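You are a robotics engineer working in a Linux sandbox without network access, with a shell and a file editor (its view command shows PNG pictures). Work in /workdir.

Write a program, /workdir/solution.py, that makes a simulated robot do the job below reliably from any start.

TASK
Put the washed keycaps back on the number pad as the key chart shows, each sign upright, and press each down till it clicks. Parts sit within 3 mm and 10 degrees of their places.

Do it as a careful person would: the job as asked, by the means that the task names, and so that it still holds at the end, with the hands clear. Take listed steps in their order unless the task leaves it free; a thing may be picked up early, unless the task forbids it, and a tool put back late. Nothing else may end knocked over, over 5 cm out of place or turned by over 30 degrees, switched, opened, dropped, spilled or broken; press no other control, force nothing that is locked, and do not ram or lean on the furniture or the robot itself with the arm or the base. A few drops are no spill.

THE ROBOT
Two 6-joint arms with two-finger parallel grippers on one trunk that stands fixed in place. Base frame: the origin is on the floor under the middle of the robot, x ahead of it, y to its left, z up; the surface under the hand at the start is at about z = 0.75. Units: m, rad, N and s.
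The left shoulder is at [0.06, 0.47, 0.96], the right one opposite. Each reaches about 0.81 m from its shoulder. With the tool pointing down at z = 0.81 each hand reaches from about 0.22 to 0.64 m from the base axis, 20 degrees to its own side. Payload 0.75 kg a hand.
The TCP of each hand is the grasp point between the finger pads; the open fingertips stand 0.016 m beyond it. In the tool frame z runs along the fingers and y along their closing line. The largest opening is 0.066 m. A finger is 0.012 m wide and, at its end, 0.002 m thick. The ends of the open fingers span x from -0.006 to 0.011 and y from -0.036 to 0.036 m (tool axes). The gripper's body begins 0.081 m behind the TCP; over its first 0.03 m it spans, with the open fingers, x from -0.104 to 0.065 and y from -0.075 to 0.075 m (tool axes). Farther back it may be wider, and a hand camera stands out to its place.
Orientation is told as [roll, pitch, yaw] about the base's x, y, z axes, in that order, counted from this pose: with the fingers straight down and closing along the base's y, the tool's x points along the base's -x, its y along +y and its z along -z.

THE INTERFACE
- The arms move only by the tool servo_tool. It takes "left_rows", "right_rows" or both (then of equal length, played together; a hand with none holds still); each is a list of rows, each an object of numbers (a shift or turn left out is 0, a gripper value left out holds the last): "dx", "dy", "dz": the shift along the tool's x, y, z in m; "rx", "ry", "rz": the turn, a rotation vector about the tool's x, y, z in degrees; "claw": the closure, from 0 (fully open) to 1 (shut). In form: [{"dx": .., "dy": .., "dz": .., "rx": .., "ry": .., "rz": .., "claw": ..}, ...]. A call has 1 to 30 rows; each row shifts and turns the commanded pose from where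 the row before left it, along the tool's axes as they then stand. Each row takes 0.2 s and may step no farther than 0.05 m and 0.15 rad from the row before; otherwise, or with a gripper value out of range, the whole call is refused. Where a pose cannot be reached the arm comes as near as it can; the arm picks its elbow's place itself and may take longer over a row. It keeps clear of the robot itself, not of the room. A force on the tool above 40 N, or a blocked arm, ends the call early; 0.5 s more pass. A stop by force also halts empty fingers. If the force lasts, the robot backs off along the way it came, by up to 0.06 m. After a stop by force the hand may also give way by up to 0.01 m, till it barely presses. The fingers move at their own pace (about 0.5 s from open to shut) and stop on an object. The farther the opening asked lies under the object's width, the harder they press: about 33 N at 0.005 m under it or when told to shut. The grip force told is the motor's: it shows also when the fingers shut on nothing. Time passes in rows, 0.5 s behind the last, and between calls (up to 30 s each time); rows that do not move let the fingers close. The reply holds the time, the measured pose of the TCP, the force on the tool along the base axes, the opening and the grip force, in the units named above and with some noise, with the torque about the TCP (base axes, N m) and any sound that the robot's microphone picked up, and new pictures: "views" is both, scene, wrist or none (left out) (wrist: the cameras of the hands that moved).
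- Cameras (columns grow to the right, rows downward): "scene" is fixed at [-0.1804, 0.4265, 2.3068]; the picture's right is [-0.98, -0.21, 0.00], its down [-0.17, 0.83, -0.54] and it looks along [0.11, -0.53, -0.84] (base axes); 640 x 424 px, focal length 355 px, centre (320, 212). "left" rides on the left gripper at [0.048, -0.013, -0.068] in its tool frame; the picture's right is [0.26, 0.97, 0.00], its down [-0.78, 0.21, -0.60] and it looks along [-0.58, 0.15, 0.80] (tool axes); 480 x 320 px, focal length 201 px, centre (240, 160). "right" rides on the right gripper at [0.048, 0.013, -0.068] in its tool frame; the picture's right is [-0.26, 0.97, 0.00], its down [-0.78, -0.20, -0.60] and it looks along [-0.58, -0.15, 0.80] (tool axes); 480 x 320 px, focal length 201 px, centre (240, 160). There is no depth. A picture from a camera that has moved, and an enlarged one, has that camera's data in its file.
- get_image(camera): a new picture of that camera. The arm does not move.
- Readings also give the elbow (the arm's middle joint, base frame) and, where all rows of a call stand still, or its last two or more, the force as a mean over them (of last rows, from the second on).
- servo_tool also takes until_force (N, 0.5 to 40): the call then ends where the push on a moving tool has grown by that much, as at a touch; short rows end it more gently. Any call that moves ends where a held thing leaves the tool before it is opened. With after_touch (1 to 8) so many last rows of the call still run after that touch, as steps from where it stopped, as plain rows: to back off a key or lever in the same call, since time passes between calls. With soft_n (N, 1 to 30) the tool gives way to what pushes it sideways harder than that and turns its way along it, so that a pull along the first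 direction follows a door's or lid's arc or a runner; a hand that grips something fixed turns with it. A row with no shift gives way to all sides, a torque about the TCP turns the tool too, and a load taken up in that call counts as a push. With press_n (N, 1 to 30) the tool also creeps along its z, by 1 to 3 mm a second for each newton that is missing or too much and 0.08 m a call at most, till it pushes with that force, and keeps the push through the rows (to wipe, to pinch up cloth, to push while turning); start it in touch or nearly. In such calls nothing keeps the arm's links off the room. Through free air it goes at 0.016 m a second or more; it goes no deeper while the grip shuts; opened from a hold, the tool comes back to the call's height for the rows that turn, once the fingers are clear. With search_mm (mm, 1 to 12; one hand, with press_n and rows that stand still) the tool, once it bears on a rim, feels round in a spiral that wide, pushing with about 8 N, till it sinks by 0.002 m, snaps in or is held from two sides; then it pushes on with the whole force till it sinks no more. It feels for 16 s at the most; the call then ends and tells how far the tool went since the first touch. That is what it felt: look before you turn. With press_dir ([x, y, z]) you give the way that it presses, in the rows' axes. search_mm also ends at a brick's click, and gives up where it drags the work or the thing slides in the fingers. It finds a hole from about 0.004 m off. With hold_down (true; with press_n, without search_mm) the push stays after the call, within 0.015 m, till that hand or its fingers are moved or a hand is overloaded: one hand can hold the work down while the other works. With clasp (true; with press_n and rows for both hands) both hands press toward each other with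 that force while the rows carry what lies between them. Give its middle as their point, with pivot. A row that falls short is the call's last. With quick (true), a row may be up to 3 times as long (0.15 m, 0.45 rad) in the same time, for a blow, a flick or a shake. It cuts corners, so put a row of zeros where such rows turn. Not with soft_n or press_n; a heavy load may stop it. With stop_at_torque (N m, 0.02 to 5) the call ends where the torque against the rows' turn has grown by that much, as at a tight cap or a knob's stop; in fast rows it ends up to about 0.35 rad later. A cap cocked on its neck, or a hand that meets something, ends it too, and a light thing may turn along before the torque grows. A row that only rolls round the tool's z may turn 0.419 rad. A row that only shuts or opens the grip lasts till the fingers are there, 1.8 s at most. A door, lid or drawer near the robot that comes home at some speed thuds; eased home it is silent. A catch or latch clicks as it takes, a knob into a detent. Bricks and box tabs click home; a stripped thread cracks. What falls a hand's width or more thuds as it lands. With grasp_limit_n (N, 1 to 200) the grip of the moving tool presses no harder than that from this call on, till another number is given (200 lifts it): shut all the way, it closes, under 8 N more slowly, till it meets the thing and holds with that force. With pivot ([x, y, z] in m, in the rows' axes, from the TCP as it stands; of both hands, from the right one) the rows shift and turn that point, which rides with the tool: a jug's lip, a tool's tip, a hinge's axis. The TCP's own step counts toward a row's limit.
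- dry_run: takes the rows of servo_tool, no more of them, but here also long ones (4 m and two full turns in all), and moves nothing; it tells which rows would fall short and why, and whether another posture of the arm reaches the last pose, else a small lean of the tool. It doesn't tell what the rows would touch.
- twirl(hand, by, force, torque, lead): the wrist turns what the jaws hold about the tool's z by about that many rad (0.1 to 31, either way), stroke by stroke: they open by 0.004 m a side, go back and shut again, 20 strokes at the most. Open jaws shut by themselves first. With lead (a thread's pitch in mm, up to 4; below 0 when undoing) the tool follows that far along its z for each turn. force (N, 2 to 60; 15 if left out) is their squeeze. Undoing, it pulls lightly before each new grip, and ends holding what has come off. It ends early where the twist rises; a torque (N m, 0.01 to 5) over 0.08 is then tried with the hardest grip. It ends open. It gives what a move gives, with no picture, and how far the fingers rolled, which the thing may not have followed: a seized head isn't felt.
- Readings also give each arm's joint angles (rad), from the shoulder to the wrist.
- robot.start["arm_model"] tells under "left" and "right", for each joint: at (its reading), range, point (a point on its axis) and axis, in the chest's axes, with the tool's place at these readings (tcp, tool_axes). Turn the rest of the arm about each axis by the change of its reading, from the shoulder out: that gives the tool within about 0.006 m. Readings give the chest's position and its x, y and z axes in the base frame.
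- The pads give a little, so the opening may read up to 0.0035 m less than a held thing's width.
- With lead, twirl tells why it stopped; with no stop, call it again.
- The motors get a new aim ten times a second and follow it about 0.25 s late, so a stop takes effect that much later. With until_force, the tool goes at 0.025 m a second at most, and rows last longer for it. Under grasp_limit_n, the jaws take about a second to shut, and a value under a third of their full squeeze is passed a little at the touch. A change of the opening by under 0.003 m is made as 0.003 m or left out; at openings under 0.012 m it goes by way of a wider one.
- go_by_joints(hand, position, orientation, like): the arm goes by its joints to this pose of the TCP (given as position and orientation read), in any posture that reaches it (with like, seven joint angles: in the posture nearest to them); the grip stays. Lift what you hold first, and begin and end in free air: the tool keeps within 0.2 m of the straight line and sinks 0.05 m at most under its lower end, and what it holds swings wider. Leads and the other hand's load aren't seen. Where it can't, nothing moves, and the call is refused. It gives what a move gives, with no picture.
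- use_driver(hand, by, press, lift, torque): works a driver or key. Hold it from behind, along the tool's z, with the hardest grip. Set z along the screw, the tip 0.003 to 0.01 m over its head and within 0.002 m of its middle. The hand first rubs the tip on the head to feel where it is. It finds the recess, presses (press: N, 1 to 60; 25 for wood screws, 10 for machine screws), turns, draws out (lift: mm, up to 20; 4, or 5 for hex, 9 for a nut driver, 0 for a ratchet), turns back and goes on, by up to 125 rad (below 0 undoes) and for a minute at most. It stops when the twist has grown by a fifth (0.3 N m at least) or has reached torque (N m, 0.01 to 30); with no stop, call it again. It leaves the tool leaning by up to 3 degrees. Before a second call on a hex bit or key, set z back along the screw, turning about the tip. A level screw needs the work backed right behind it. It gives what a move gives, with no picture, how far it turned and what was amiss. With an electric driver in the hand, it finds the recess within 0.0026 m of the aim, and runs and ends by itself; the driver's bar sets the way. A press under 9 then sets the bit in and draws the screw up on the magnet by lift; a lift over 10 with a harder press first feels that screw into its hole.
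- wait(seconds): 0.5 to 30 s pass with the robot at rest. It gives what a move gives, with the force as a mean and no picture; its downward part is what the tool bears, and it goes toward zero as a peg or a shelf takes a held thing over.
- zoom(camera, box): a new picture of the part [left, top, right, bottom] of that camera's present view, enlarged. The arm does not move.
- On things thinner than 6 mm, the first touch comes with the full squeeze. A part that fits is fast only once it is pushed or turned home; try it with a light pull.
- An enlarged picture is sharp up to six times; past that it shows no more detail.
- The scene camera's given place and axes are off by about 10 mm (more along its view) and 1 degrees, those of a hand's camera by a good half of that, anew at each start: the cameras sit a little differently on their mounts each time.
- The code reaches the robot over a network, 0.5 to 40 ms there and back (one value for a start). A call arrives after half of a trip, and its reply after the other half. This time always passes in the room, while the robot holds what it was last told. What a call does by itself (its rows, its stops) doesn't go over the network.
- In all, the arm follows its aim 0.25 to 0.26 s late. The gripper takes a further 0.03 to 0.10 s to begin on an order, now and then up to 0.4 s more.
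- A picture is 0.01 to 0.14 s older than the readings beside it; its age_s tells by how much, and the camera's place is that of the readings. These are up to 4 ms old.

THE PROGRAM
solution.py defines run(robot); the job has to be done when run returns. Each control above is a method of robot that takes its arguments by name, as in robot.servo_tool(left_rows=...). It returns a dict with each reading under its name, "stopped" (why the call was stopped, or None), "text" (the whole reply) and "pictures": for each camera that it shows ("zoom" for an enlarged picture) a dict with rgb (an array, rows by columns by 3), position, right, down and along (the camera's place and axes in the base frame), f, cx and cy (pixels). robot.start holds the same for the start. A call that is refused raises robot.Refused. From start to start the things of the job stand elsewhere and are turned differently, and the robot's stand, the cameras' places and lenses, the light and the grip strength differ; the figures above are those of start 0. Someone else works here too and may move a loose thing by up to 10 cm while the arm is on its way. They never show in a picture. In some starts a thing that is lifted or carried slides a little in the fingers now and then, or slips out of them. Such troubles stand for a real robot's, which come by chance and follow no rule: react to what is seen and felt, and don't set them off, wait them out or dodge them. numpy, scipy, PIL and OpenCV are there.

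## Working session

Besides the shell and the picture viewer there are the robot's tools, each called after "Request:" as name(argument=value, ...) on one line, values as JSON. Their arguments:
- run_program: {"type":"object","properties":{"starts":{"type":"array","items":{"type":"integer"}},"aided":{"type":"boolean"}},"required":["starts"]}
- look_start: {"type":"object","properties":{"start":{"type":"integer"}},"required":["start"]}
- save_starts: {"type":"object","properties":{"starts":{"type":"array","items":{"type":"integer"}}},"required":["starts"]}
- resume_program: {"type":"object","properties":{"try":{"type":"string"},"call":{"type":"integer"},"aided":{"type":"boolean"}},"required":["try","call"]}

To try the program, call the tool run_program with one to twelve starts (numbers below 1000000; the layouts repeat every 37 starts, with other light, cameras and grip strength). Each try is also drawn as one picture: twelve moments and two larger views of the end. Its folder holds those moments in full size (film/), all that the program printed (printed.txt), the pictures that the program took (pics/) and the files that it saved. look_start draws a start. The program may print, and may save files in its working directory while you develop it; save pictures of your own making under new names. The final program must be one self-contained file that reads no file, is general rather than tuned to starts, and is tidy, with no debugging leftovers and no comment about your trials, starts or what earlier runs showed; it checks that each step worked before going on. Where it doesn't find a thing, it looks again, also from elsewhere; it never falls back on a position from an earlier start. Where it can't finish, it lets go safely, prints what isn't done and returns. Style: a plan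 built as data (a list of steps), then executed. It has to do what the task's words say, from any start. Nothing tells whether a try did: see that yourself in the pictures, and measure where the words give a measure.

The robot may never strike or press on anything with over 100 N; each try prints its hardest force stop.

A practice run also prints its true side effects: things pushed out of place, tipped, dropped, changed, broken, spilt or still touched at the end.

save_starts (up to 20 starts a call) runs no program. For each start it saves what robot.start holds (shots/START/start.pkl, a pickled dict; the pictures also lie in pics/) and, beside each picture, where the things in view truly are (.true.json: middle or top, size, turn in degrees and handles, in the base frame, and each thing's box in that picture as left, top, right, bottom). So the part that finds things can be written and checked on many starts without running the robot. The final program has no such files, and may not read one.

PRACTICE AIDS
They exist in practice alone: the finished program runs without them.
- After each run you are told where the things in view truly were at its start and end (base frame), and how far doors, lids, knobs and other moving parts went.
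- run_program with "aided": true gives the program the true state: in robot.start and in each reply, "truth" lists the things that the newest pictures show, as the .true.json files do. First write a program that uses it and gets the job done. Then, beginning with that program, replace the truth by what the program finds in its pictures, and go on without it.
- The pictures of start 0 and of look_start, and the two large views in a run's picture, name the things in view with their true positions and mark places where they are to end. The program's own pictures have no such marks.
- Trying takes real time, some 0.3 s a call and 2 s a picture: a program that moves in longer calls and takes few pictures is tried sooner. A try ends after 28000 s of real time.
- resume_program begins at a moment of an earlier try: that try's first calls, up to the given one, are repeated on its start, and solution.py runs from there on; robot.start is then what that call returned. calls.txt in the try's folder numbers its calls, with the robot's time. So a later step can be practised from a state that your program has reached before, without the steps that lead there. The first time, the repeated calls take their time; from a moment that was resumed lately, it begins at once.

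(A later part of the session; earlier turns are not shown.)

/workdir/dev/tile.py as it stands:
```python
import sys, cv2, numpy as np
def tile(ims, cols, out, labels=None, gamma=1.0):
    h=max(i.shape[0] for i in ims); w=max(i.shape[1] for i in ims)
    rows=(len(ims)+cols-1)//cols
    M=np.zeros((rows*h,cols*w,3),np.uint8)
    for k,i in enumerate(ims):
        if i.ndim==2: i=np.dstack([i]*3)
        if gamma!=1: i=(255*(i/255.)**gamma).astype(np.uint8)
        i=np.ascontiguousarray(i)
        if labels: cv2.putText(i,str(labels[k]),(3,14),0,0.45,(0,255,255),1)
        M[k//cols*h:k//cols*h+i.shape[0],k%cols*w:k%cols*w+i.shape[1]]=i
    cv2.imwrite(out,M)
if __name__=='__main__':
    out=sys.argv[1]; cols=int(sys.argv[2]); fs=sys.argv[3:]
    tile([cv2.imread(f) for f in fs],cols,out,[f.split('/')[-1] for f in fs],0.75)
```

```bash
cd /workdir; sed -n 120,200p src/p6_job.py; cat dev/spy.py dev/lib.py dev/build.sh
```

```text
                continue
            on_pad = outside(mark, *body_of(desk.pad)) < 0
            mark = picture.at_height(pixel, CAP_TOP_Z + 25 * MM * on_pad)
            around = mark + box_corners((30 * MM, 30 * MM), 0, 0)
            close_up = next((earlier for earlier in close_ups if earlier.shows(around).all()), None)
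            if close_up is None:
                close_up = self.arms[side].look(mark, float(np.clip(picture.pixel_size(mark) / (0.4 * MM), 2, 6)))
                close_ups.append(close_up)
            reading = read_sign(close_up, mark, 22 * MM)
            if reading and reading[0] not in desk.seated.values() and abs(reading[1][2, 3] - mark[2]) < 35 * MM:
                sign, pose = reading
                desk.caps[sign] = level(*close_up.at_height(close_up.project(pose[:3, 3]), mark[2]), yaw_of(pose))

    def missing(self):
        desk = self.desk
        return [sign for sign in desk.chart if sign not in desk.caps and sign not in desk.seated.values()]

    def survey(self):
        """Look over the desk till all loose caps are found; the first looks also show the board."""
        tried = self.setbacks.total()
        for pair in (CAP_SEARCH[index:index + 2] for index in range(0, len(CAP_SEARCH), 2)):
            for arm, (ahead, outward) in itertools.product(reversed(self.arms.values()), pair):
                if self.missing() or (self.workplace is None and pair[0] == CAP_SEARCH[0]):
                    point = self.desk.home[:2, 3] + (ahead, -outward * arm.inward)
                    self.scan(np.array([*point, CAP_TOP_Z]), (0, -0.5, 0.5)[tried % 3])
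        if self.desk.board is None:
            raise Setback("the board is not in sight")

    def find_pad(self):
        """Find the pad anew, by its stems or by the sign of a seated cap."""
        desk = self.desk
        places = [desk.pad[:3, 3]] + [np.array([x, y, PAD_Z]) for x, y in PAD_SEARCH]
        if not desk.seated:
            desk.pad = flat(self.sight_bare_pad(self.nearer_side(places[0]), places)[2])
            return
        for point, swing in itertools.product(places, (0, -0.6)):
            side = self.nearer_side(point)
            picture = self.view(side, point, 0.26, swing)
            guesses = itertools.chain([desk.pad, find_bare_pad(picture)], self.pads_by_signs(side, picture, point))
            for guess in guesses:
                fit = guess is not None and fit_pad(picture, flat(guess), desk.seated)
                if fit and len(fit[1]) >= 9 and set(fit[1]) & set(desk.seated):
                    desk.pad = flat(fit[0])
                    return
        raise Setback("the number pad is not in sight")

    def pads_by_signs(self, side, picture, point):
        """Poses of the pad that would fit the seated signs around a point."""
        desk = self.desk
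        around = point[:2] + box_corners((0.2, 0.2), 0, 0)[:4, :2]
        marks = cap_marks(picture, np.array([*point[:2], PAD_Z + SEATED_TOP]), around)
        for mark in sorted(marks, key=lambda mark: length(mark - point))[:10]:
            reading = read_sign(self.arms[side].look(mark, 3), mark, 22 * MM)
            if reading and reading[0] in desk.seated.values():
                yield level(*reading[1][:2, 3], mark[2], yaw_of(reading[1])) @ inverse(
                    seat_of(np.eye(4), desk.chart.index(reading[0])))

    def see_pad(self, arm, slack):
        """Refine the pad's pose, which should be right within the slack, from where the hand is."""
        desk, picture = self.desk, arm.look()
        fit = fit_pad(picture, flat(desk.pad), desk.seated, shift_slack=slack)
        if not fit or (len(fit[1]) < 3 and slack > 5 * MM) or length((fit[0] - desk.pad)[:2, 3]) > slack + 4 * MM:
            raise Setback("the number pad is not where it was")
        desk.pad = fit[0]
        return picture

    def see_held(self, arm):
        """Check that the cap is still in the hand, and measure how it sits there."""
        sign = arm.holds
        if arm.opening < CAP_HEIGHT - 4 * MM:
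            arm.holds = None
            raise Setback(f"cap {sign} has slipped out of the hand")
        picture = arm.look(carry(arm.pose, arm.held[:3, 3]), 2.5)
        for lean in (0, 15, -15, 30, -30):
            swing = frame((0, 0, FINGERTIP - 4 * MM), about_y(lean * DEG)) @ frame((0, 0, 4 * MM - FINGERTIP))
            cap = fit_cap(picture, sign, picture.tool @ swing @ arm.held, 10 * MM, 6 * DEG)
            if cap is not None:
                arm.held = inverse(picture.tool) @ cap
                return
        raise Setback(f"cap {sign} cannot be made out in the hand")



import pickle, time, traceback, builtins
np.set_printoptions(precision=1, suppress=True, linewidth=170)
LOG=[]; TRACE=[]; STACK=[]
def trace(*a): TRACE.append(f"{len(LOG):4d} {'.'*len(STACK)}"+' '.join(str(x) for x in a))
def dpose(A,B):
    D=inverse(A)@B; return np.round(np.r_[D[:3,3]*1e3,turn_of(D[:3,:3])/DEG],1)
def short(x):
    if isinstance(x,Arm): return x.side[0]
    if isinstance(x,np.ndarray) and x.shape==(4,4): return f"<{x[0,3]*1e3:.0f},{x[1,3]*1e3:.0f},{x[2,3]*1e3:.0f},y{yaw_of(x)/DEG:.0f},t{math.acos(min(1,abs(x[2,2])))/DEG:.0f}>"
    if isinstance(x,np.ndarray): return str(np.round(x*1e3))
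    if isinstance(x,float): return f'{x:.3f}'
    return str(x)
class Spy:
    def __init__(s,r): s._r=r; s.start=r.start; s.Refused=r.Refused
    def __getattr__(s,n):
        def f(**k):
            d=getattr(s._r,n)(**k); e=dict(d); e.pop('text',None); e.pop('truth',None)
            e['pictures']={a:{**b,'rgb':None} for a,b in (d.get('pictures') or {}).items()}
            LOG.append(['/'.join(STACK),n,e,k,None])
            if d.get('heard') or d.get('stopped'): trace('HEARD',d.get('heard'),d.get('stopped'))
            return d
        return f
def wrapm(name):
    f=getattr(Job,name)
    def g(self,*a):
        if name not in('see_pad','see_held','descend','press','push_home'): trace(name,*map(short,a))
        STACK.append(name); old=self.desk.pad; h=a[0].held if name=='see_held' else None
        try: r=f(self,*a)
        except Setback as e:
            if not getattr(e,'seen',0): trace('SETBACK',e); e.seen=1; builtins.print(len(LOG),'/'.join(STACK),end=' ')
            raise
        finally: STACK.pop()
        if name=='see_pad':
            arm=a[0]; x=''
            if arm.holds: x=dpose(seat_of(self.desk.pad,self.desk.chart.index(arm.holds)),r.tool@arm.held)
            trace('pad',dpose(old,self.desk.pad),x)
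        if name=='see_held': trace('held',dpose(h,a[0].held),a[0].opening)
        if name=='descend': trace('desc',dpose(a[1],a[0].pose),round(stretch(a[0].side,a[1]),3))
        if name=='get_bearings': trace('pad',short(self.desk.pad),*[(x.bias/DEG,np.array(x.shifts).round(4).tolist()) for x in self.arms.values()])
        if name=='study_chart': trace(self.desk.chart,short(self.desk.chart_face))
        if name=='scan': trace('caps',len(self.desk.caps),'missing',self.missing())
        if name=='choose_workplace': trace(self.worker,short(self.workplace),short(self.desk.board[0]),short(self.desk.board[1]),{k:short(v) for k,v in self.desk.caps.items()})
        if name in('thread','sits_right'): trace('->',r,'load',a[0].load)
        return r
    setattr(Job,name,g)
for _n in 'get_bearings study_chart scan survey find_pad see_pad see_held descend pick put shift thread push_home seat sits_right press choose_workplace clear_way slide check let_go'.split():
    if hasattr(Job,_n): wrapm(_n)
_pf=Arm.picture_from
def _pf2(self,data):
    p=_pf(self,data); LOG[-1][4]=(p.pose,p.tool); return p
Arm.picture_from=_pf2
_run=run
def run(robot):
    t=time.time()
    try: _run(Spy(robot))
    finally:
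        pickle.dump(LOG,open('log.pkl','wb')); open('trace.txt','w').write('\n'.join(TRACE)+'\n'); print(f'{time.time()-t:.0f}s real')
import glob,pickle,json,time,sys
sys.path.insert(0,'/workdir'); sys.path.insert(0,'/workdir/dev')
exec(''.join(open(f).read() for f in sorted(glob.glob('/workdir/src/p*.py'))))
from lg import pics,show
from tile import tile
np.set_printoptions(precision=4,suppress=True,linewidth=160)
def rawpic(c): return Picture(c,frame(c['position'],Rotation.from_matrix(np.array([c['right'],c['down'],c['along']]).T).as_matrix()))
def dpose(A,B):
    D=inverse(A)@B; return np.round(np.r_[D[:3,3]*1e3,turn_of(D[:3,:3])/DEG],2)
def truth(s):
    t={}
    for c in ['scene','left','right']:
        for x in json.load(open(f'/workdir/shots/{s}/pics/000_{c}.true.json'))['things']: t[tuple(x['centre'])]=x
    return list(t.values())
#!/bin/bash
cd /workdir; cat src/p*.py "$@" > solution.py
```

```bash
cd /workdir; cat runs/011_start11/trace.txt
```

```text
   0 get_bearings
  18 pad <385,-16,777,y-92,t0> (array([-0.3, -0.5,  1.3, -1.3,  2.5,  3.5]), [[-0.0033, -0.0055, 0.0144], [-0.0033, -0.0052, 0.0144], [-0.0033, -0.0052, 0.0144], [-0.0033, -0.0052, 0.0144]]) (array([-0.8,  0.7, -0.2,  1.9,  0.6, -3.1]), [[0.0099, -0.0079, -0.0054], [0.01, -0.0079, -0.0054], [0.01, -0.0079, -0.0054], [0.0099, -0.0079, -0.0054]])
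  18 study_chart
  21 ['NUM', '/', 'x', '7', '8', '9', '4', '5', '6', '1', '2', '3', '-', '+', 'ENT', '0', 'DEL'] <620,-41,882,y-102,t61>
  21 survey
  21 .scan [255. 234. 772.] 0
  34 .caps 8 missing ['/', '8', '6', '1', '2', '3', '-', 'ENT', 'DEL']
  34 .scan [435. 234. 772.] 0
  41 .caps 9 missing ['/', '8', '6', '1', '2', '3', 'ENT', 'DEL']
  41 .scan [ 255. -266.  772.] 0
  51 .caps 15 missing ['/', '2']
  51 .scan [ 435. -266.  772.] 0
  55 .caps 17 missing []
  55 choose_workplace
  55 right <315,-96,777,y-92,t0> <352,-15,756,y89,t0> [396. 164.] {'+': '<454,131,772,y-109,t0>', '9': '<273,134,772,y-101,t0>', '7': '<358,138,772,y-91,t0>', '0': '<453,211,772,y-72,t0>', '5': '<364,221,772,y-111,t0>', 'NUM': '<272,222,772,y-94,t0>', 'x': '<279,301,772,y-72,t0>', '4': '<363,308,772,y-84,t0>', '-': '<454,309,772,y-87,t0>', '6': '<350,-340,772,y-101,t0>', '1': '<265,-339,772,y-78,t0>', '3': '<318,-255,772,y127,t0>', 'ENT': '<210,-224,772,y-30,t0>', '8': '<395,-186,772,y104,t0>', 'DEL': '<271,-168,772,y-86,t0>', '2': '<491,-328,772,y-178,t0>', '/': '<449,-253,772,y-72,t0>'}
  55 clear_way
  55 .shift 8
  55 ..pick r 8 <0,0,8,y0,t0>
  60 ...desc [-0.6  0.4 -0.3 -0.2 -0.4 -0.1] 0.44
  64 ..held [ 0.2  0.3  0.8  1.2 -0.2  0.2] 0.0212
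  64 ..put r <381,-220,772,y90,t0>
  70 .shift DEL
  70 ..pick r DEL <0,0,8,y0,t0>
  75 ...desc [-0.7 -0.8 -0.5  0.6  0.2 -0.3] 0.369
  79 ..held [ 1.1 -0.2  0.2  0.1 -0.8  0.7] 0.0212
  79 ..put r <260,-278,772,y-90,t0>
  85 .scan [315. -96. 772.]
  90 .caps 17 missing []
  90 slide <315,-96,777,y-92,t0>
  92 .pad [-2.7 -3.3 -0.9  0.3  0.4 -0.1] 
  94 .pad [ 0.2 -0.3  0.2 -0.1  0.4  0.1] 
  95 .desc [ 1.4 -0.1  1.8  0.   0.6  0. ] 0.545
  97 .pad [ 0.1  0.3  0.1 -0.  -0.2 -0.1] 
  99 .pad [-4.4  0.2 -3.  -1.  -0.9 -0.9] 
 101 .pad [-0.4  0.3 -0.5 -0.7 -1.1 -0.7] 
 105 .pad [-0.3  0.2 -0.5  0.2 -0.   0.1] 
 105 seat 1
 105 .pick r 1 <0,0,8,y0,t0>
 110 ..desc [ 0.   1.5 -0.9 -0.5 -0.   0.3] 0.243
 112 .thread r 9
 114 ..held [-0.4 -0.1  0.3 -0.  -1.1  0.7] 0.0212
 115 ..pad [ 5.5  4.6  0.4 -0.2 -0.6  0. ] [-3.7 -3.9 40.1  0.5 -0.9  0.8]
 117 ..held [-0.  -0.   0.   0.  -0.1 -0.1] 0.0212
 118 ..pad [ 0.2 -0.2  0.1  0.2 -0.3 -0. ] [ 2.2  1.7 20.1  0.3 -0.4  0.2]
 120 ..pad [-0.6 -0.2  0.4 -0.3  0.6 -0. ] [ 2.4  3.4  8.5  0.9 -1.1  0.8]
 122 ..pad [ 0.5  0.2  0.2  0.  -0.2 -0. ] [ 2.3  2.5  7.2  0.7 -0.6  0.6]
 124 ..pad [-0.1 -0.1 -0.1 -0.   0.1 -0. ] [ 1.4  1.7  6.8  0.5 -0.3  0.3]
 126 ..pad [-0.3 -0.1  0.5 -0.2  0.8  0. ] [ 0.2  0.6 -0.8  0.4 -0.7  0.1]
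 126 .-> True load 5.9
 127 ..HEARD snap None
 130 seat ENT
 130 .pick r ENT <0,0,8,y0,t0>
 132 ..scan [ 210. -224.  772.]
 136 ..caps 16 missing []
 136 ..SETBACK cap ENT is not where it was
 136 let_go
 136 find_pad
 138 seat DEL
 138 .pick r DEL <0,0,8,y0,t0>
 144 ..desc [-2.3  1.4 -0.8 -0.2 -0.4 -0. ] 0.279
 146 .thread r 16
 148 ..held [ 2.6 -0.2  0.3 -0.2 -1.3  0.6] 0.0212
 149 ..pad [ 1.2 -3.4  0.6  0.   0.1 -0.1] [ 1.6  3.  39.3 -0.3 -1.6  0.7]
 151 ..held [-0.1  0.  -0.1 -0.1 -0.1  0.1] 0.0212
 152 ..pad [ 0.  -0.1  0.3 -0.1  0.1 -0. ] [-0.2  0.5 19.7 -0.2 -0.3  0.1]
 154 ..pad [ 0.3  0.1 -0.1  0.1  0.1 -0.1] [ 0.8 -0.3  9.6 -0.3 -0.6  0.1]
 156 ..pad [ 0.1 -0.1  0.4 -0.2  0.1  0. ] [-0.3  0.4  0.1  0.3 -0.2 -0.5]
 156 .-> True load 7.2
 157 ..HEARD snap None
 160 seat ENT
 160 .pick r ENT <0,0,8,y0,t0>
 162 ..scan [ 210. -224.  772.]
 166 ..caps 15 missing []
 166 ..SETBACK cap ENT is not where it was
 166 let_go
 166 find_pad
 168 seat 6
 168 .pick r 6 <0,0,8,y0,t0>
 173 ..desc [-3.2  2.7 -0.7 -0.5 -1.   0.2] 0.317
 175 .thread r 8
 177 ..held [ 3.8 -0.1  1.9 -0.1 -2.2  0.6] 0.0212
 178 ..pad [-0.4 -3.8  0.4  0.3  0.1 -0.1] [ 4.   3.2 41.2 -0.6 -2.4  0.4]
 180 ..held [-0.1  0.1 -0.1 -0.3 -0.3  0.2] 0.0212
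 181 ..pad [ 0.  -0.3  0.5 -0.4  0.1  0.1] [-0.3 -0.1 19.2 -0.1 -0.8  0.4]
 183 ..pad [ 0.4 -0.3  0.2  0.1  0.6 -0.1] [-0.9 -0.1 10.4 -0.2 -0.8 -0.2]
 185 ..pad [ 0.1  0.2 -0.  -0.  -0.3  0. ] [-0.4  0.   0.7  0.   0.4 -0.6]
 185 .-> True load 6.5
 186 ..HEARD snap None
 189 seat 3
 189 .pick r 3 <0,0,8,y0,t0>
 194 ..desc [ 0.   0.  -0.1 -0.1  0.2  0.3] 0.331
 196 .thread r 11
 198 ..held [ 0.3  0.2  1.2 -3.5 -1.1  0.4] 0.0212
 199 ..pad [ 0.2  0.6 -0.5 -0.1 -0.2  0. ] [-0.1 -0.1 42.  -3.6 -0.8 -0.2]
 201 ..held [ 0.1 -0.1  0.2  0.  -0.   0.4] 0.0212
 202 ..pad [ 0.2 -0.3  0.4  0.1  0.3  0. ] [ 0.9  0.7 20.1  0.2 -0.7  0.6]
 204 ..pad [ 0.1 -0.2  0.5 -0.5 -0.1 -0. ] [-0.1 -0.   8.4  0.6 -0.1 -0. ]
 206 ..pad [ 0.2  0.3 -0.5  0.4 -0.1  0. ] [-0.9  0.5  1.8 -0.3 -0.2 -0.3]
 206 .-> True load 5.1
 208 ..HEARD snap None
 211 seat 8
 211 .pick r 8 <0,0,8,y0,t0>
 216 ..desc [ 1.4  0.2 -0.5 -0.   0.3  0.1] 0.401
 218 .thread r 4
 220 ..held [-1.3 -0.2  0.4  0.1 -0.6  0.5] 0.0212
 221 ..pad [-2.6 -0.2 -0.7  0.  -0.1  0. ] [ 2.2  0.2 40.2  0.2 -0.9 -0. ]
 223 ..held [-0.   0.  -0.  -0.3 -0.1  0.2] 0.0212
 224 ..pad [ 0.2 -0.4  0.2  0.1  0.1 -0. ] [-0.1  1.1 19.8 -0.3 -0.5  0.8]
 226 ..pad [-0.  -0.1 -0.1  0.   0.2  0. ] [-0.2  0.7  9.7 -0.  -0.4 -0.2]
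 228 ..pad [ 0.3  0.   0.2  0.1  0.3 -0. ] [-0.2 -0.   0.7  0.  -0.6  0. ]
 228 .-> True load 5.1
 229 ..HEARD snap None
 232 seat /
 232 .pick r / <0,0,8,y0,t0>
 237 ..desc [-0.9  0.3 -0.1  0.3 -0.1 -0.1] 0.441
 239 .thread r 1
 241 ..held [ 0.7 -0.1  2.2 -0.7 -2.4  0.7] 0.0212
 242 ..pad [-1.3 -0.2 -0.  -0.6 -0.8  0.1] [ 3.2 -0.  42.9 -0.2 -2.   0.4]
 244 ..held [-0.   0.   0.1  0.3 -0.5 -0.3] 0.0212
 245 ..pad [ 0.4  0.3 -0.1  0.4  0.3 -0.1] [-0.7  0.3 20.4  0.  -0.8 -0.2]
 247 ..pad [-0.1 -0.3 -0.1  0.4  0.3 -0.1] [-0.8 -0.1  9.5 -0.6 -0.6 -0. ]
 248 ..HEARD snap None
 249 ..pad [ 0.4  0.2  0.7 -0.2 -0.4 -0.1] [-0.1 -0.  -0.9 -0.   0.1  0.1]
 249 .-> True load 9.4
 252 shift 2
 252 .pick r 2 <6,-0,6,y180,t31>
 257 ..desc [-1.   0.6 -0.7 -0.2 -0.4  0.1] 0.348
 261 .held [-1.2  0.  -0.6  0.5 -1.4  0.6] 0.0212
 261 .put r <476,-329,772,y180,t0>
 267 shift 2
 267 .pick r 2 <5,-0,7,y180,t25>
 272 ..desc [ 0.8 -0.1  0.4  0.2  0.  -0.1] 0.357
 276 .held [-2.2  0.   1.4  1.  -0.7  0. ] 0.0212
 276 .put r <476,-329,772,y180,t0>
 282 shift 2
 282 .pick r 2 <5,-0,7,y180,t25>
 287 ..desc [ 0.9  0.7 -0.3 -0.3  0.4 -0.4] 0.357
 291 .held [-1.6  0.   0.6  1.2 -1.  -0.4] 0.0212
 291 .put r <476,-329,772,y180,t0>
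 297 shift 2
 297 .pick r 2 <5,-0,7,y180,t25>
 302 ..desc [-0.2  1.2  0.5 -0.1  0.1 -0.1] 0.354
 306 .held [-0.9 -0.   0.9  1.6 -1.1 -0.1] 0.0212
 306 .put r <476,-329,772,y180,t0>
 312 let_go
 312 find_pad
 314 shift 2
 314 .pick r 2 <5,-0,7,y180,t25>
 319 ..desc [ 1.  -0.3  0.6  0.   0.1 -0.1] 0.355
 323 .held [-1.9  0.   1.6  1.  -0.9  0.1] 0.0212
 323 .put r <476,-329,772,y180,t0>
 329 shift 2
 329 .pick r 2 <5,-0,7,y180,t25>
 334 ..desc [ 0.4 -0.1  0.7  0.   0.3  0.2] 0.357
 338 .held [-0.9 -0.   1.3  1.4 -1.   0. ] 0.0212
 338 .put r <476,-329,772,y180,t0>
 344 shift 2
 344 .pick r 2 <5,-0,7,y180,t25>
 349 ..desc [-0.2  0.8 -0.9 -0.1  0.2  0.5] 0.356
 353 .held [-1.4 -0.1  0.4  1.3 -1.3  0.3] 0.0212
 353 .put r <476,-329,772,y180,t0>
 359 shift 2
 359 .pick r 2 <5,-0,7,y180,t25>
 364 ..desc [ 0.3  1.   0.2 -0.   0.1 -0.4] 0.355
 368 .held [-1.4 -0.   1.8  1.1 -0.9 -0.2] 0.0212
 368 .put r <476,-329,772,y180,t0>
 374 let_go
 374 find_pad
 376 shift 9
 377 .pick l 9 <0,0,8,y0,t0>
 382 ..desc [ 1.5  1.2 -0.3 -0.2  0.3  0.4] 0.397
 386 .held [ 1.9  0.1  1.5 -0.9  0.2 -0.1] 0.0212
 386 .put l <216,35,772,y-90,t0>
 392 seat 9
 393 .pick r 9 <0,0,8,y0,t0>
 398 ...SETBACK the right arm did not get through (out of reach)
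 398 let_go
 402 find_pad
 405 shift 7
 406 .pick l 7 <0,0,8,y0,t0>
 411 ..desc [-0.8  0.7 -1.5 -0.  -0.  -0.5] 0.443
 415 .held [-0.6 -0.  -0.2 -0.9  0.7 -0.4] 0.0208
 415 .put l <216,35,772,y-90,t0>
 417 ..SETBACK the place for cap 7 is not free
 417 let_go
 419 .put l <356,140,769,y-91,t0>
 425 find_pad
 428 shift 7
 429 .pick l 7 <0,0,8,y0,t0>
 434 ..desc [-0.9 -0.9 -0.6  0.4 -0.1 -0.3] 0.444
 438 .held [-0.8 -0.1 -0.5 -0.2  1.  -0.8] 0.0208
 438 .put l <216,35,772,y-90,t0>
 440 ..SETBACK the place for cap 7 is not free
 440 let_go
 442 .put l <358,141,769,y-91,t0>
 448 find_pad
 451 shift +
 452 .pick l + <0,0,8,y0,t0>
 457 ..desc [-0.2 -1.4 -0.8  0.4 -0.1 -0.2] 0.516
 461 .held [ 0.  -0.2 -0.1 -0.1 -0.2 -0.1] 0.0208
 461 .put l <240,34,772,y-90,t0>
 463 ..SETBACK the place for cap + is not free
 463 let_go
 465 .put l <456,139,768,y-109,t0>
 471 find_pad
 474 shift NUM
 475 .pick l NUM <0,0,8,y0,t0>
 480 ..desc [ 0.5 -0.7  0.2  0.3 -0.1 -0.1] 0.325
 484 .held [ 0.1 -0.2 -0.4  2.5  0.6 -0.5] 0.0212
 484 .put l <216,35,772,y-90,t0>
 486 ..SETBACK the place for cap NUM is not free
 486 let_go
 488 .put l <268,222,770,y-94,t0>
 494 find_pad
 497 shift NUM
 498 .pick l NUM <0,0,8,y0,t0>
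 503 ..desc [-0.4 -0.3 -0.2  0.1  0.2 -0.2] 0.325
 507 .held [-0.6 -0.1 -0.1  1.2  0.5 -0.4] 0.0208
 507 .put l <216,35,772,y-90,t0>
 509 ..SETBACK the place for cap NUM is not free
 509 let_go
 511 .put l <269,222,770,y-93,t0>
 517 find_pad
 520 shift +
 521 .pick l + <0,0,8,y0,t0>
 527 ..desc [0.4 0.3 1.1 0.  0.1 0.4] 0.517
 531 .held [-0.   0.5  1.2  0.1 -0.4  0.1] 0.0212
 531 .put l <240,34,772,y-90,t0>
 533 ..SETBACK the place for cap + is not free
 533 let_go
 535 .put l <455,137,768,y-109,t0>
 541 find_pad
 544 shift 5
 545 .pick l 5 <0,0,8,y0,t0>
 550 ..desc [-1.2 -1.2 -1.  -0.  -0.1  0.1] 0.39
 554 .held [-0.1 -1.  -0.1 -0.8 -1.5 -0.3] 0.0208
 554 .put l <216,35,772,y-90,t0>
 556 ..SETBACK the place for cap 5 is not free
 556 let_go
 558 .put l <364,226,769,y-112,t0>
 564 find_pad
 567 shift 5
 568 .pick l 5 <0,0,8,y0,t0>
 574 ..desc [ 0.  -1.  -0.   0.1  0.  -0.3] 0.389
 578 .held [ 0.  -0.1  0.7 -1.  -0.7  1.6] 0.0212
 578 .put l <216,35,772,y-90,t0>
 580 ..SETBACK the place for cap 5 is not free
 580 let_go
 582 .put l <362,226,769,y-111,t0>
 588 find_pad
 591 shift 0
 592 .pick l 0 <0,0,8,y0,t0>
 597 ..desc [-2.3 -2.1 -0.5  0.6 -0.4 -0.6] 0.467
 601 .held [-2.3 -0.  -0.1 -0.5  0.6  0.7] 0.0208
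 601 .put l <240,34,772,y0,t0>
 603 ..SETBACK the place for cap 0 is not free
 603 let_go
 605 .put l <451,216,769,y-73,t0>
 611 find_pad
 614 shift 0
 615 .pick l 0 <0,0,8,y0,t0>
 621 ..desc [-0.5 -0.7 -0.4  0.2  0.1 -0.2] 0.467
 625 .held [-0.1  0.   0.7 -0.3  0.3 -0. ] 0.0212
 625 .put l <240,34,772,y0,t0>
 627 ..SETBACK the place for cap 0 is not free
 627 let_go
 629 .put l <452,215,769,y-73,t0>
 635 find_pad
 638 shift x
 639 .pick l x <0,0,8,y0,t0>
 644 ..desc [-1.  -0.8 -0.8  0.2 -0.2 -0.2] 0.274
 648 .held [-0.6 -0.  -0.3 -0.6  1.  -0.8] 0.0208
 648 .put l <216,35,772,y-90,t0>
 654 seat x
 655 .pick r x <0,0,8,y0,t0>
 656 ..SETBACK the right arm did not get through (out of reach)
 656 let_go
 657 find_pad
 659 shift 4
 660 .pick l 4 <0,0,8,y0,t0>
 665 ..desc [ 1.6 -1.7  0.   0.6  0.3 -0.5] 0.34
 669 .held [-0.1  2.   0.6 -0.7 -1.4 -0.1] 0.0212
 669 .put l <216,35,772,y-90,t0>
 671 ..SETBACK the place for cap 4 is not free
 671 let_go
 673 .put l <362,315,769,y-84,t0>
 679 find_pad
 682 shift 4
 683 .pick l 4 <0,0,8,y0,t0>
 689 ..desc [ 0.9 -1.3 -0.5  0.5  0.2  0. ] 0.341
 693 .held [-0.   1.1  0.  -0.5 -0.9 -0.3] 0.0208
 693 .put l <216,35,772,y-90,t0>
 695 ..SETBACK the place for cap 4 is not free
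 695 let_go
 697 .put l <362,314,769,y-83,t0>
 703 find_pad
 706 shift -
 707 .pick l - <0,0,8,y0,t0>
 712 ..desc [ 2.9 -3.3  0.6  0.3  0.4 -0.5] 0.422
 716 .held [-0.2  3.5  2.5 -0.5 -1.6 -0.2] 0.0212
 716 .put l <216,35,772,y-90,t0>
 718 ..SETBACK the place for cap - is not free
 718 let_go
 720 .put l <451,313,768,y-87,t0>
 726 find_pad
 729 shift -
 730 .pick l - <0,0,8,y0,t0>
 736 ..desc [ 0.5 -2.4 -0.8  0.7  0.2 -0.6] 0.423
 740 .held [-0.5  0.8 -0.1 -0.7 -3.5  0.7] 0.0212
 740 .put l <216,35,772,y-90,t0>
 742 ..SETBACK the place for cap - is not free
 742 let_go
 744 .put l <451,309,768,y-87,t0>
 750 find_pad
 753 seat ENT
 753 .pick r ENT <0,0,8,y0,t0>
 755 ..scan [ 210. -224.  772.]
 759 ..caps 10 missing ['x']
 759 ..SETBACK cap ENT is not where it was
 759 let_go
 759 find_pad
 761 seat 9
 761 .pick r 9 <0,0,8,y0,t0>
 766 ..desc [-0.1 -0.7  0.3 -0.2 -0.2  0.1] 0.508
 768 .thread r 5
 771 ..held [ 0.6 -0.2  1.  -0.3 -2.2  0.4] 0.0212
 772 ..pad [-1.6 -3.5  0.5  0.1  0.4 -0.2] [ 1.7  3.3 38.4 -0.6 -3.1  1. ]
 774 ..held [ 0.1  0.  -0.1 -0.1  0.6  0.2] 0.0212
 775 ..pad [ 0.1 -0.6  0.3 -0.1 -0.1 -0. ] [ 0.4  1.7 20.1  0.1  0.3  0.6]
 777 ..pad [ 0.1  0.1 -0.   0.1  0.1  0. ] [ 1.1 -1.3  8.6 -0.3 -0.2 -0.2]
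 779 ..pad [ 0.5  0.   0.4 -0.   0.  -0. ] [-0.6 -0.2  0.6  0.2 -0.1  0.3]
 779 .-> True load 4.7
 781 ..HEARD snap None
 784 seat ENT
 784 .pick r ENT <0,0,8,y0,t0>
 786 ..scan [ 210. -224.  772.]
 790 ..caps 10 missing []
 790 ..SETBACK cap ENT is not where it was
 790 let_go
 790 find_pad
 792 seat x
 792 .pick r x <0,0,8,y0,t0>
 797 ...SETBACK the right arm did not get through (out of reach)
 797 let_go
 801 find_pad
 803 seat ENT
 803 .pick r ENT <0,0,8,y0,t0>
 805 ..scan [ 210. -224.  772.]
 810 ..caps 10 missing []
 810 ..SETBACK cap ENT is not where it was
 810 let_go
 810 find_pad
 812 shift 2
 812 .pick r 2 <5,-0,7,y180,t25>
 817 ..desc [ 0.7 -0.8  0.5 -0.1  0.1  0.1] 0.356
 821 .held [-2.  -0.   1.6  1.1 -0.8  0.1] 0.0212
 821 .put r <476,-329,772,y180,t0>
 827 shift 2
 827 .pick r 2 <5,-0,7,y180,t25>
 832 ..desc [ 0.2  0.8  0.   0.1 -0.1 -0.3] 0.354
 836 .held [-1.2 -0.   1.6  1.1 -1.1 -0.1] 0.0212
 836 .put r <476,-329,772,y180,t0>
 842 shift 2
 842 .pick r 2 <5,-0,7,y180,t25>
 847 ..desc [ 1.9  0.3  1.2  0.   0.3 -0.2] 0.356
 851 .held [-1.9  0.   2.6  0.8 -1.  -0.3] 0.0212
 851 .put r <476,-329,772,y180,t0>
 857 shift 2
 857 .pick r 2 <5,-0,7,y180,t25>
 862 ..desc [ 0.3 -0.7  0.4  0.2  0.  -0.1] 0.357
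 866 .held [-0.9  0.1  1.1  0.5 -1.6  0.4] 0.0212
 866 .put r <476,-329,772,y180,t0>
 872 let_go
 872 find_pad
 874 shift 2
 874 .pick r 2 <5,-0,7,y180,t25>
 879 ..desc [-0.7  0.5 -0.5 -0.3 -0.2  0.1] 0.357
 883 .held [-0.9 -0.1  0.6  1.2 -1.3 -0.2] 0.0212
 883 .put r <476,-329,772,y180,t0>
 889 shift 2
 889 .pick r 2 <5,-0,7,y180,t25>
 894 ..desc [-0.2 -0.9  0.6  0.3  0.1 -0.1] 0.355
 898 .held [-0.8  0.   0.8  0.9 -1.2 -0.2] 0.0212
 898 .put r <476,-329,772,y180,t0>
 904 shift 2
 904 .pick r 2 <5,-0,7,y180,t25>
 909 ..desc [-1.  -0.3  0.  -0.  -0.5 -0.1] 0.355
 913 .held [-0.  -0.   0.2  1.1 -1.8 -0.2] 0.0212
 913 .put r <476,-329,772,y180,t0>
 919 shift 2
 919 .pick r 2 <5,-0,7,y180,t25>
 924 ..desc [ 0.5  0.9  0.7 -0.3  0.1 -0.2] 0.356
 928 .held [-1.3 -0.   1.6  1.1 -1.  -0.3] 0.0212
 928 .put r <476,-329,772,y180,t0>
 934 let_go
 934 find_pad
 936 shift 2
 936 .pick r 2 <5,-0,7,y180,t25>
 941 ..desc [-0.9 -0.7  0.1  0.1 -0.3  0.1] 0.356
 945 .held [-0.3 -0.   0.5  1.1 -1.4 -0.1] 0.0212
 945 .put r <476,-329,772,y180,t0>
 951 shift 2
 951 .pick r 2 <5,-0,7,y180,t25>
 956 ..desc [ 0.1 -0.3  0.5  0.1  0.3 -0.1] 0.356
 960 .held [-0.7  0.   0.6  1.  -1.1  0. ] 0.0212
 960 .put r <476,-329,772,y180,t0>
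 966 shift 2
 966 .pick r 2 <5,-0,7,y180,t25>
 971 ..desc [-0.2  0.7 -0.6 -0.1  0.1 -0.2] 0.357
 975 .held [-0.7 -0.   0.9  1.4 -1.3 -0.2] 0.0212
 975 .put r <476,-329,772,y180,t0>
 981 shift 2
 981 .pick r 2 <5,-0,7,y180,t25>
 986 ..desc [-0.1 -0.7  0.4 -0.2  0.  -0.1] 0.357
 990 .held [-0.8 -0.   0.8  1.3 -1.2 -0.2] 0.0212
 990 .put r <476,-329,772,y180,t0>
 996 let_go
 996 find_pad
 998 seat x
 998 .pick r x <0,0,8,y0,t0>
1003 ...SETBACK the right arm did not get through (out of reach)
1003 let_go
1007 find_pad
1009 shift 7
1010 .pick l 7 <0,0,8,y0,t0>
1016 ..desc [ 1.5  1.2 -0.3 -0.2  0.2  0.2] 0.445
1020 .held [ 1.5 -0.  -0.1 -0.5  0.1 -0. ] 0.0208
1020 .put l <216,35,772,y-90,t0>
1022 ..SETBACK the place for cap 7 is not free
1022 let_go
1024 .put l <359,141,769,y-91,t0>
1030 find_pad
1033 shift 7
1034 .pick l 7 <0,0,8,y0,t0>
1040 ..desc [ 0.8 -1.1  0.7 -0.1  0.3  0.2] 0.447
1044 .held [ 0.9 -0.   1.6 -0.5  0.4 -0.1] 0.0212
1044 .put l <216,35,772,y-90,t0>
1046 ..SETBACK the place for cap 7 is not free
1046 let_go
1048 .put l <361,141,769,y-91,t0>
1054 find_pad
1057 let_go
```

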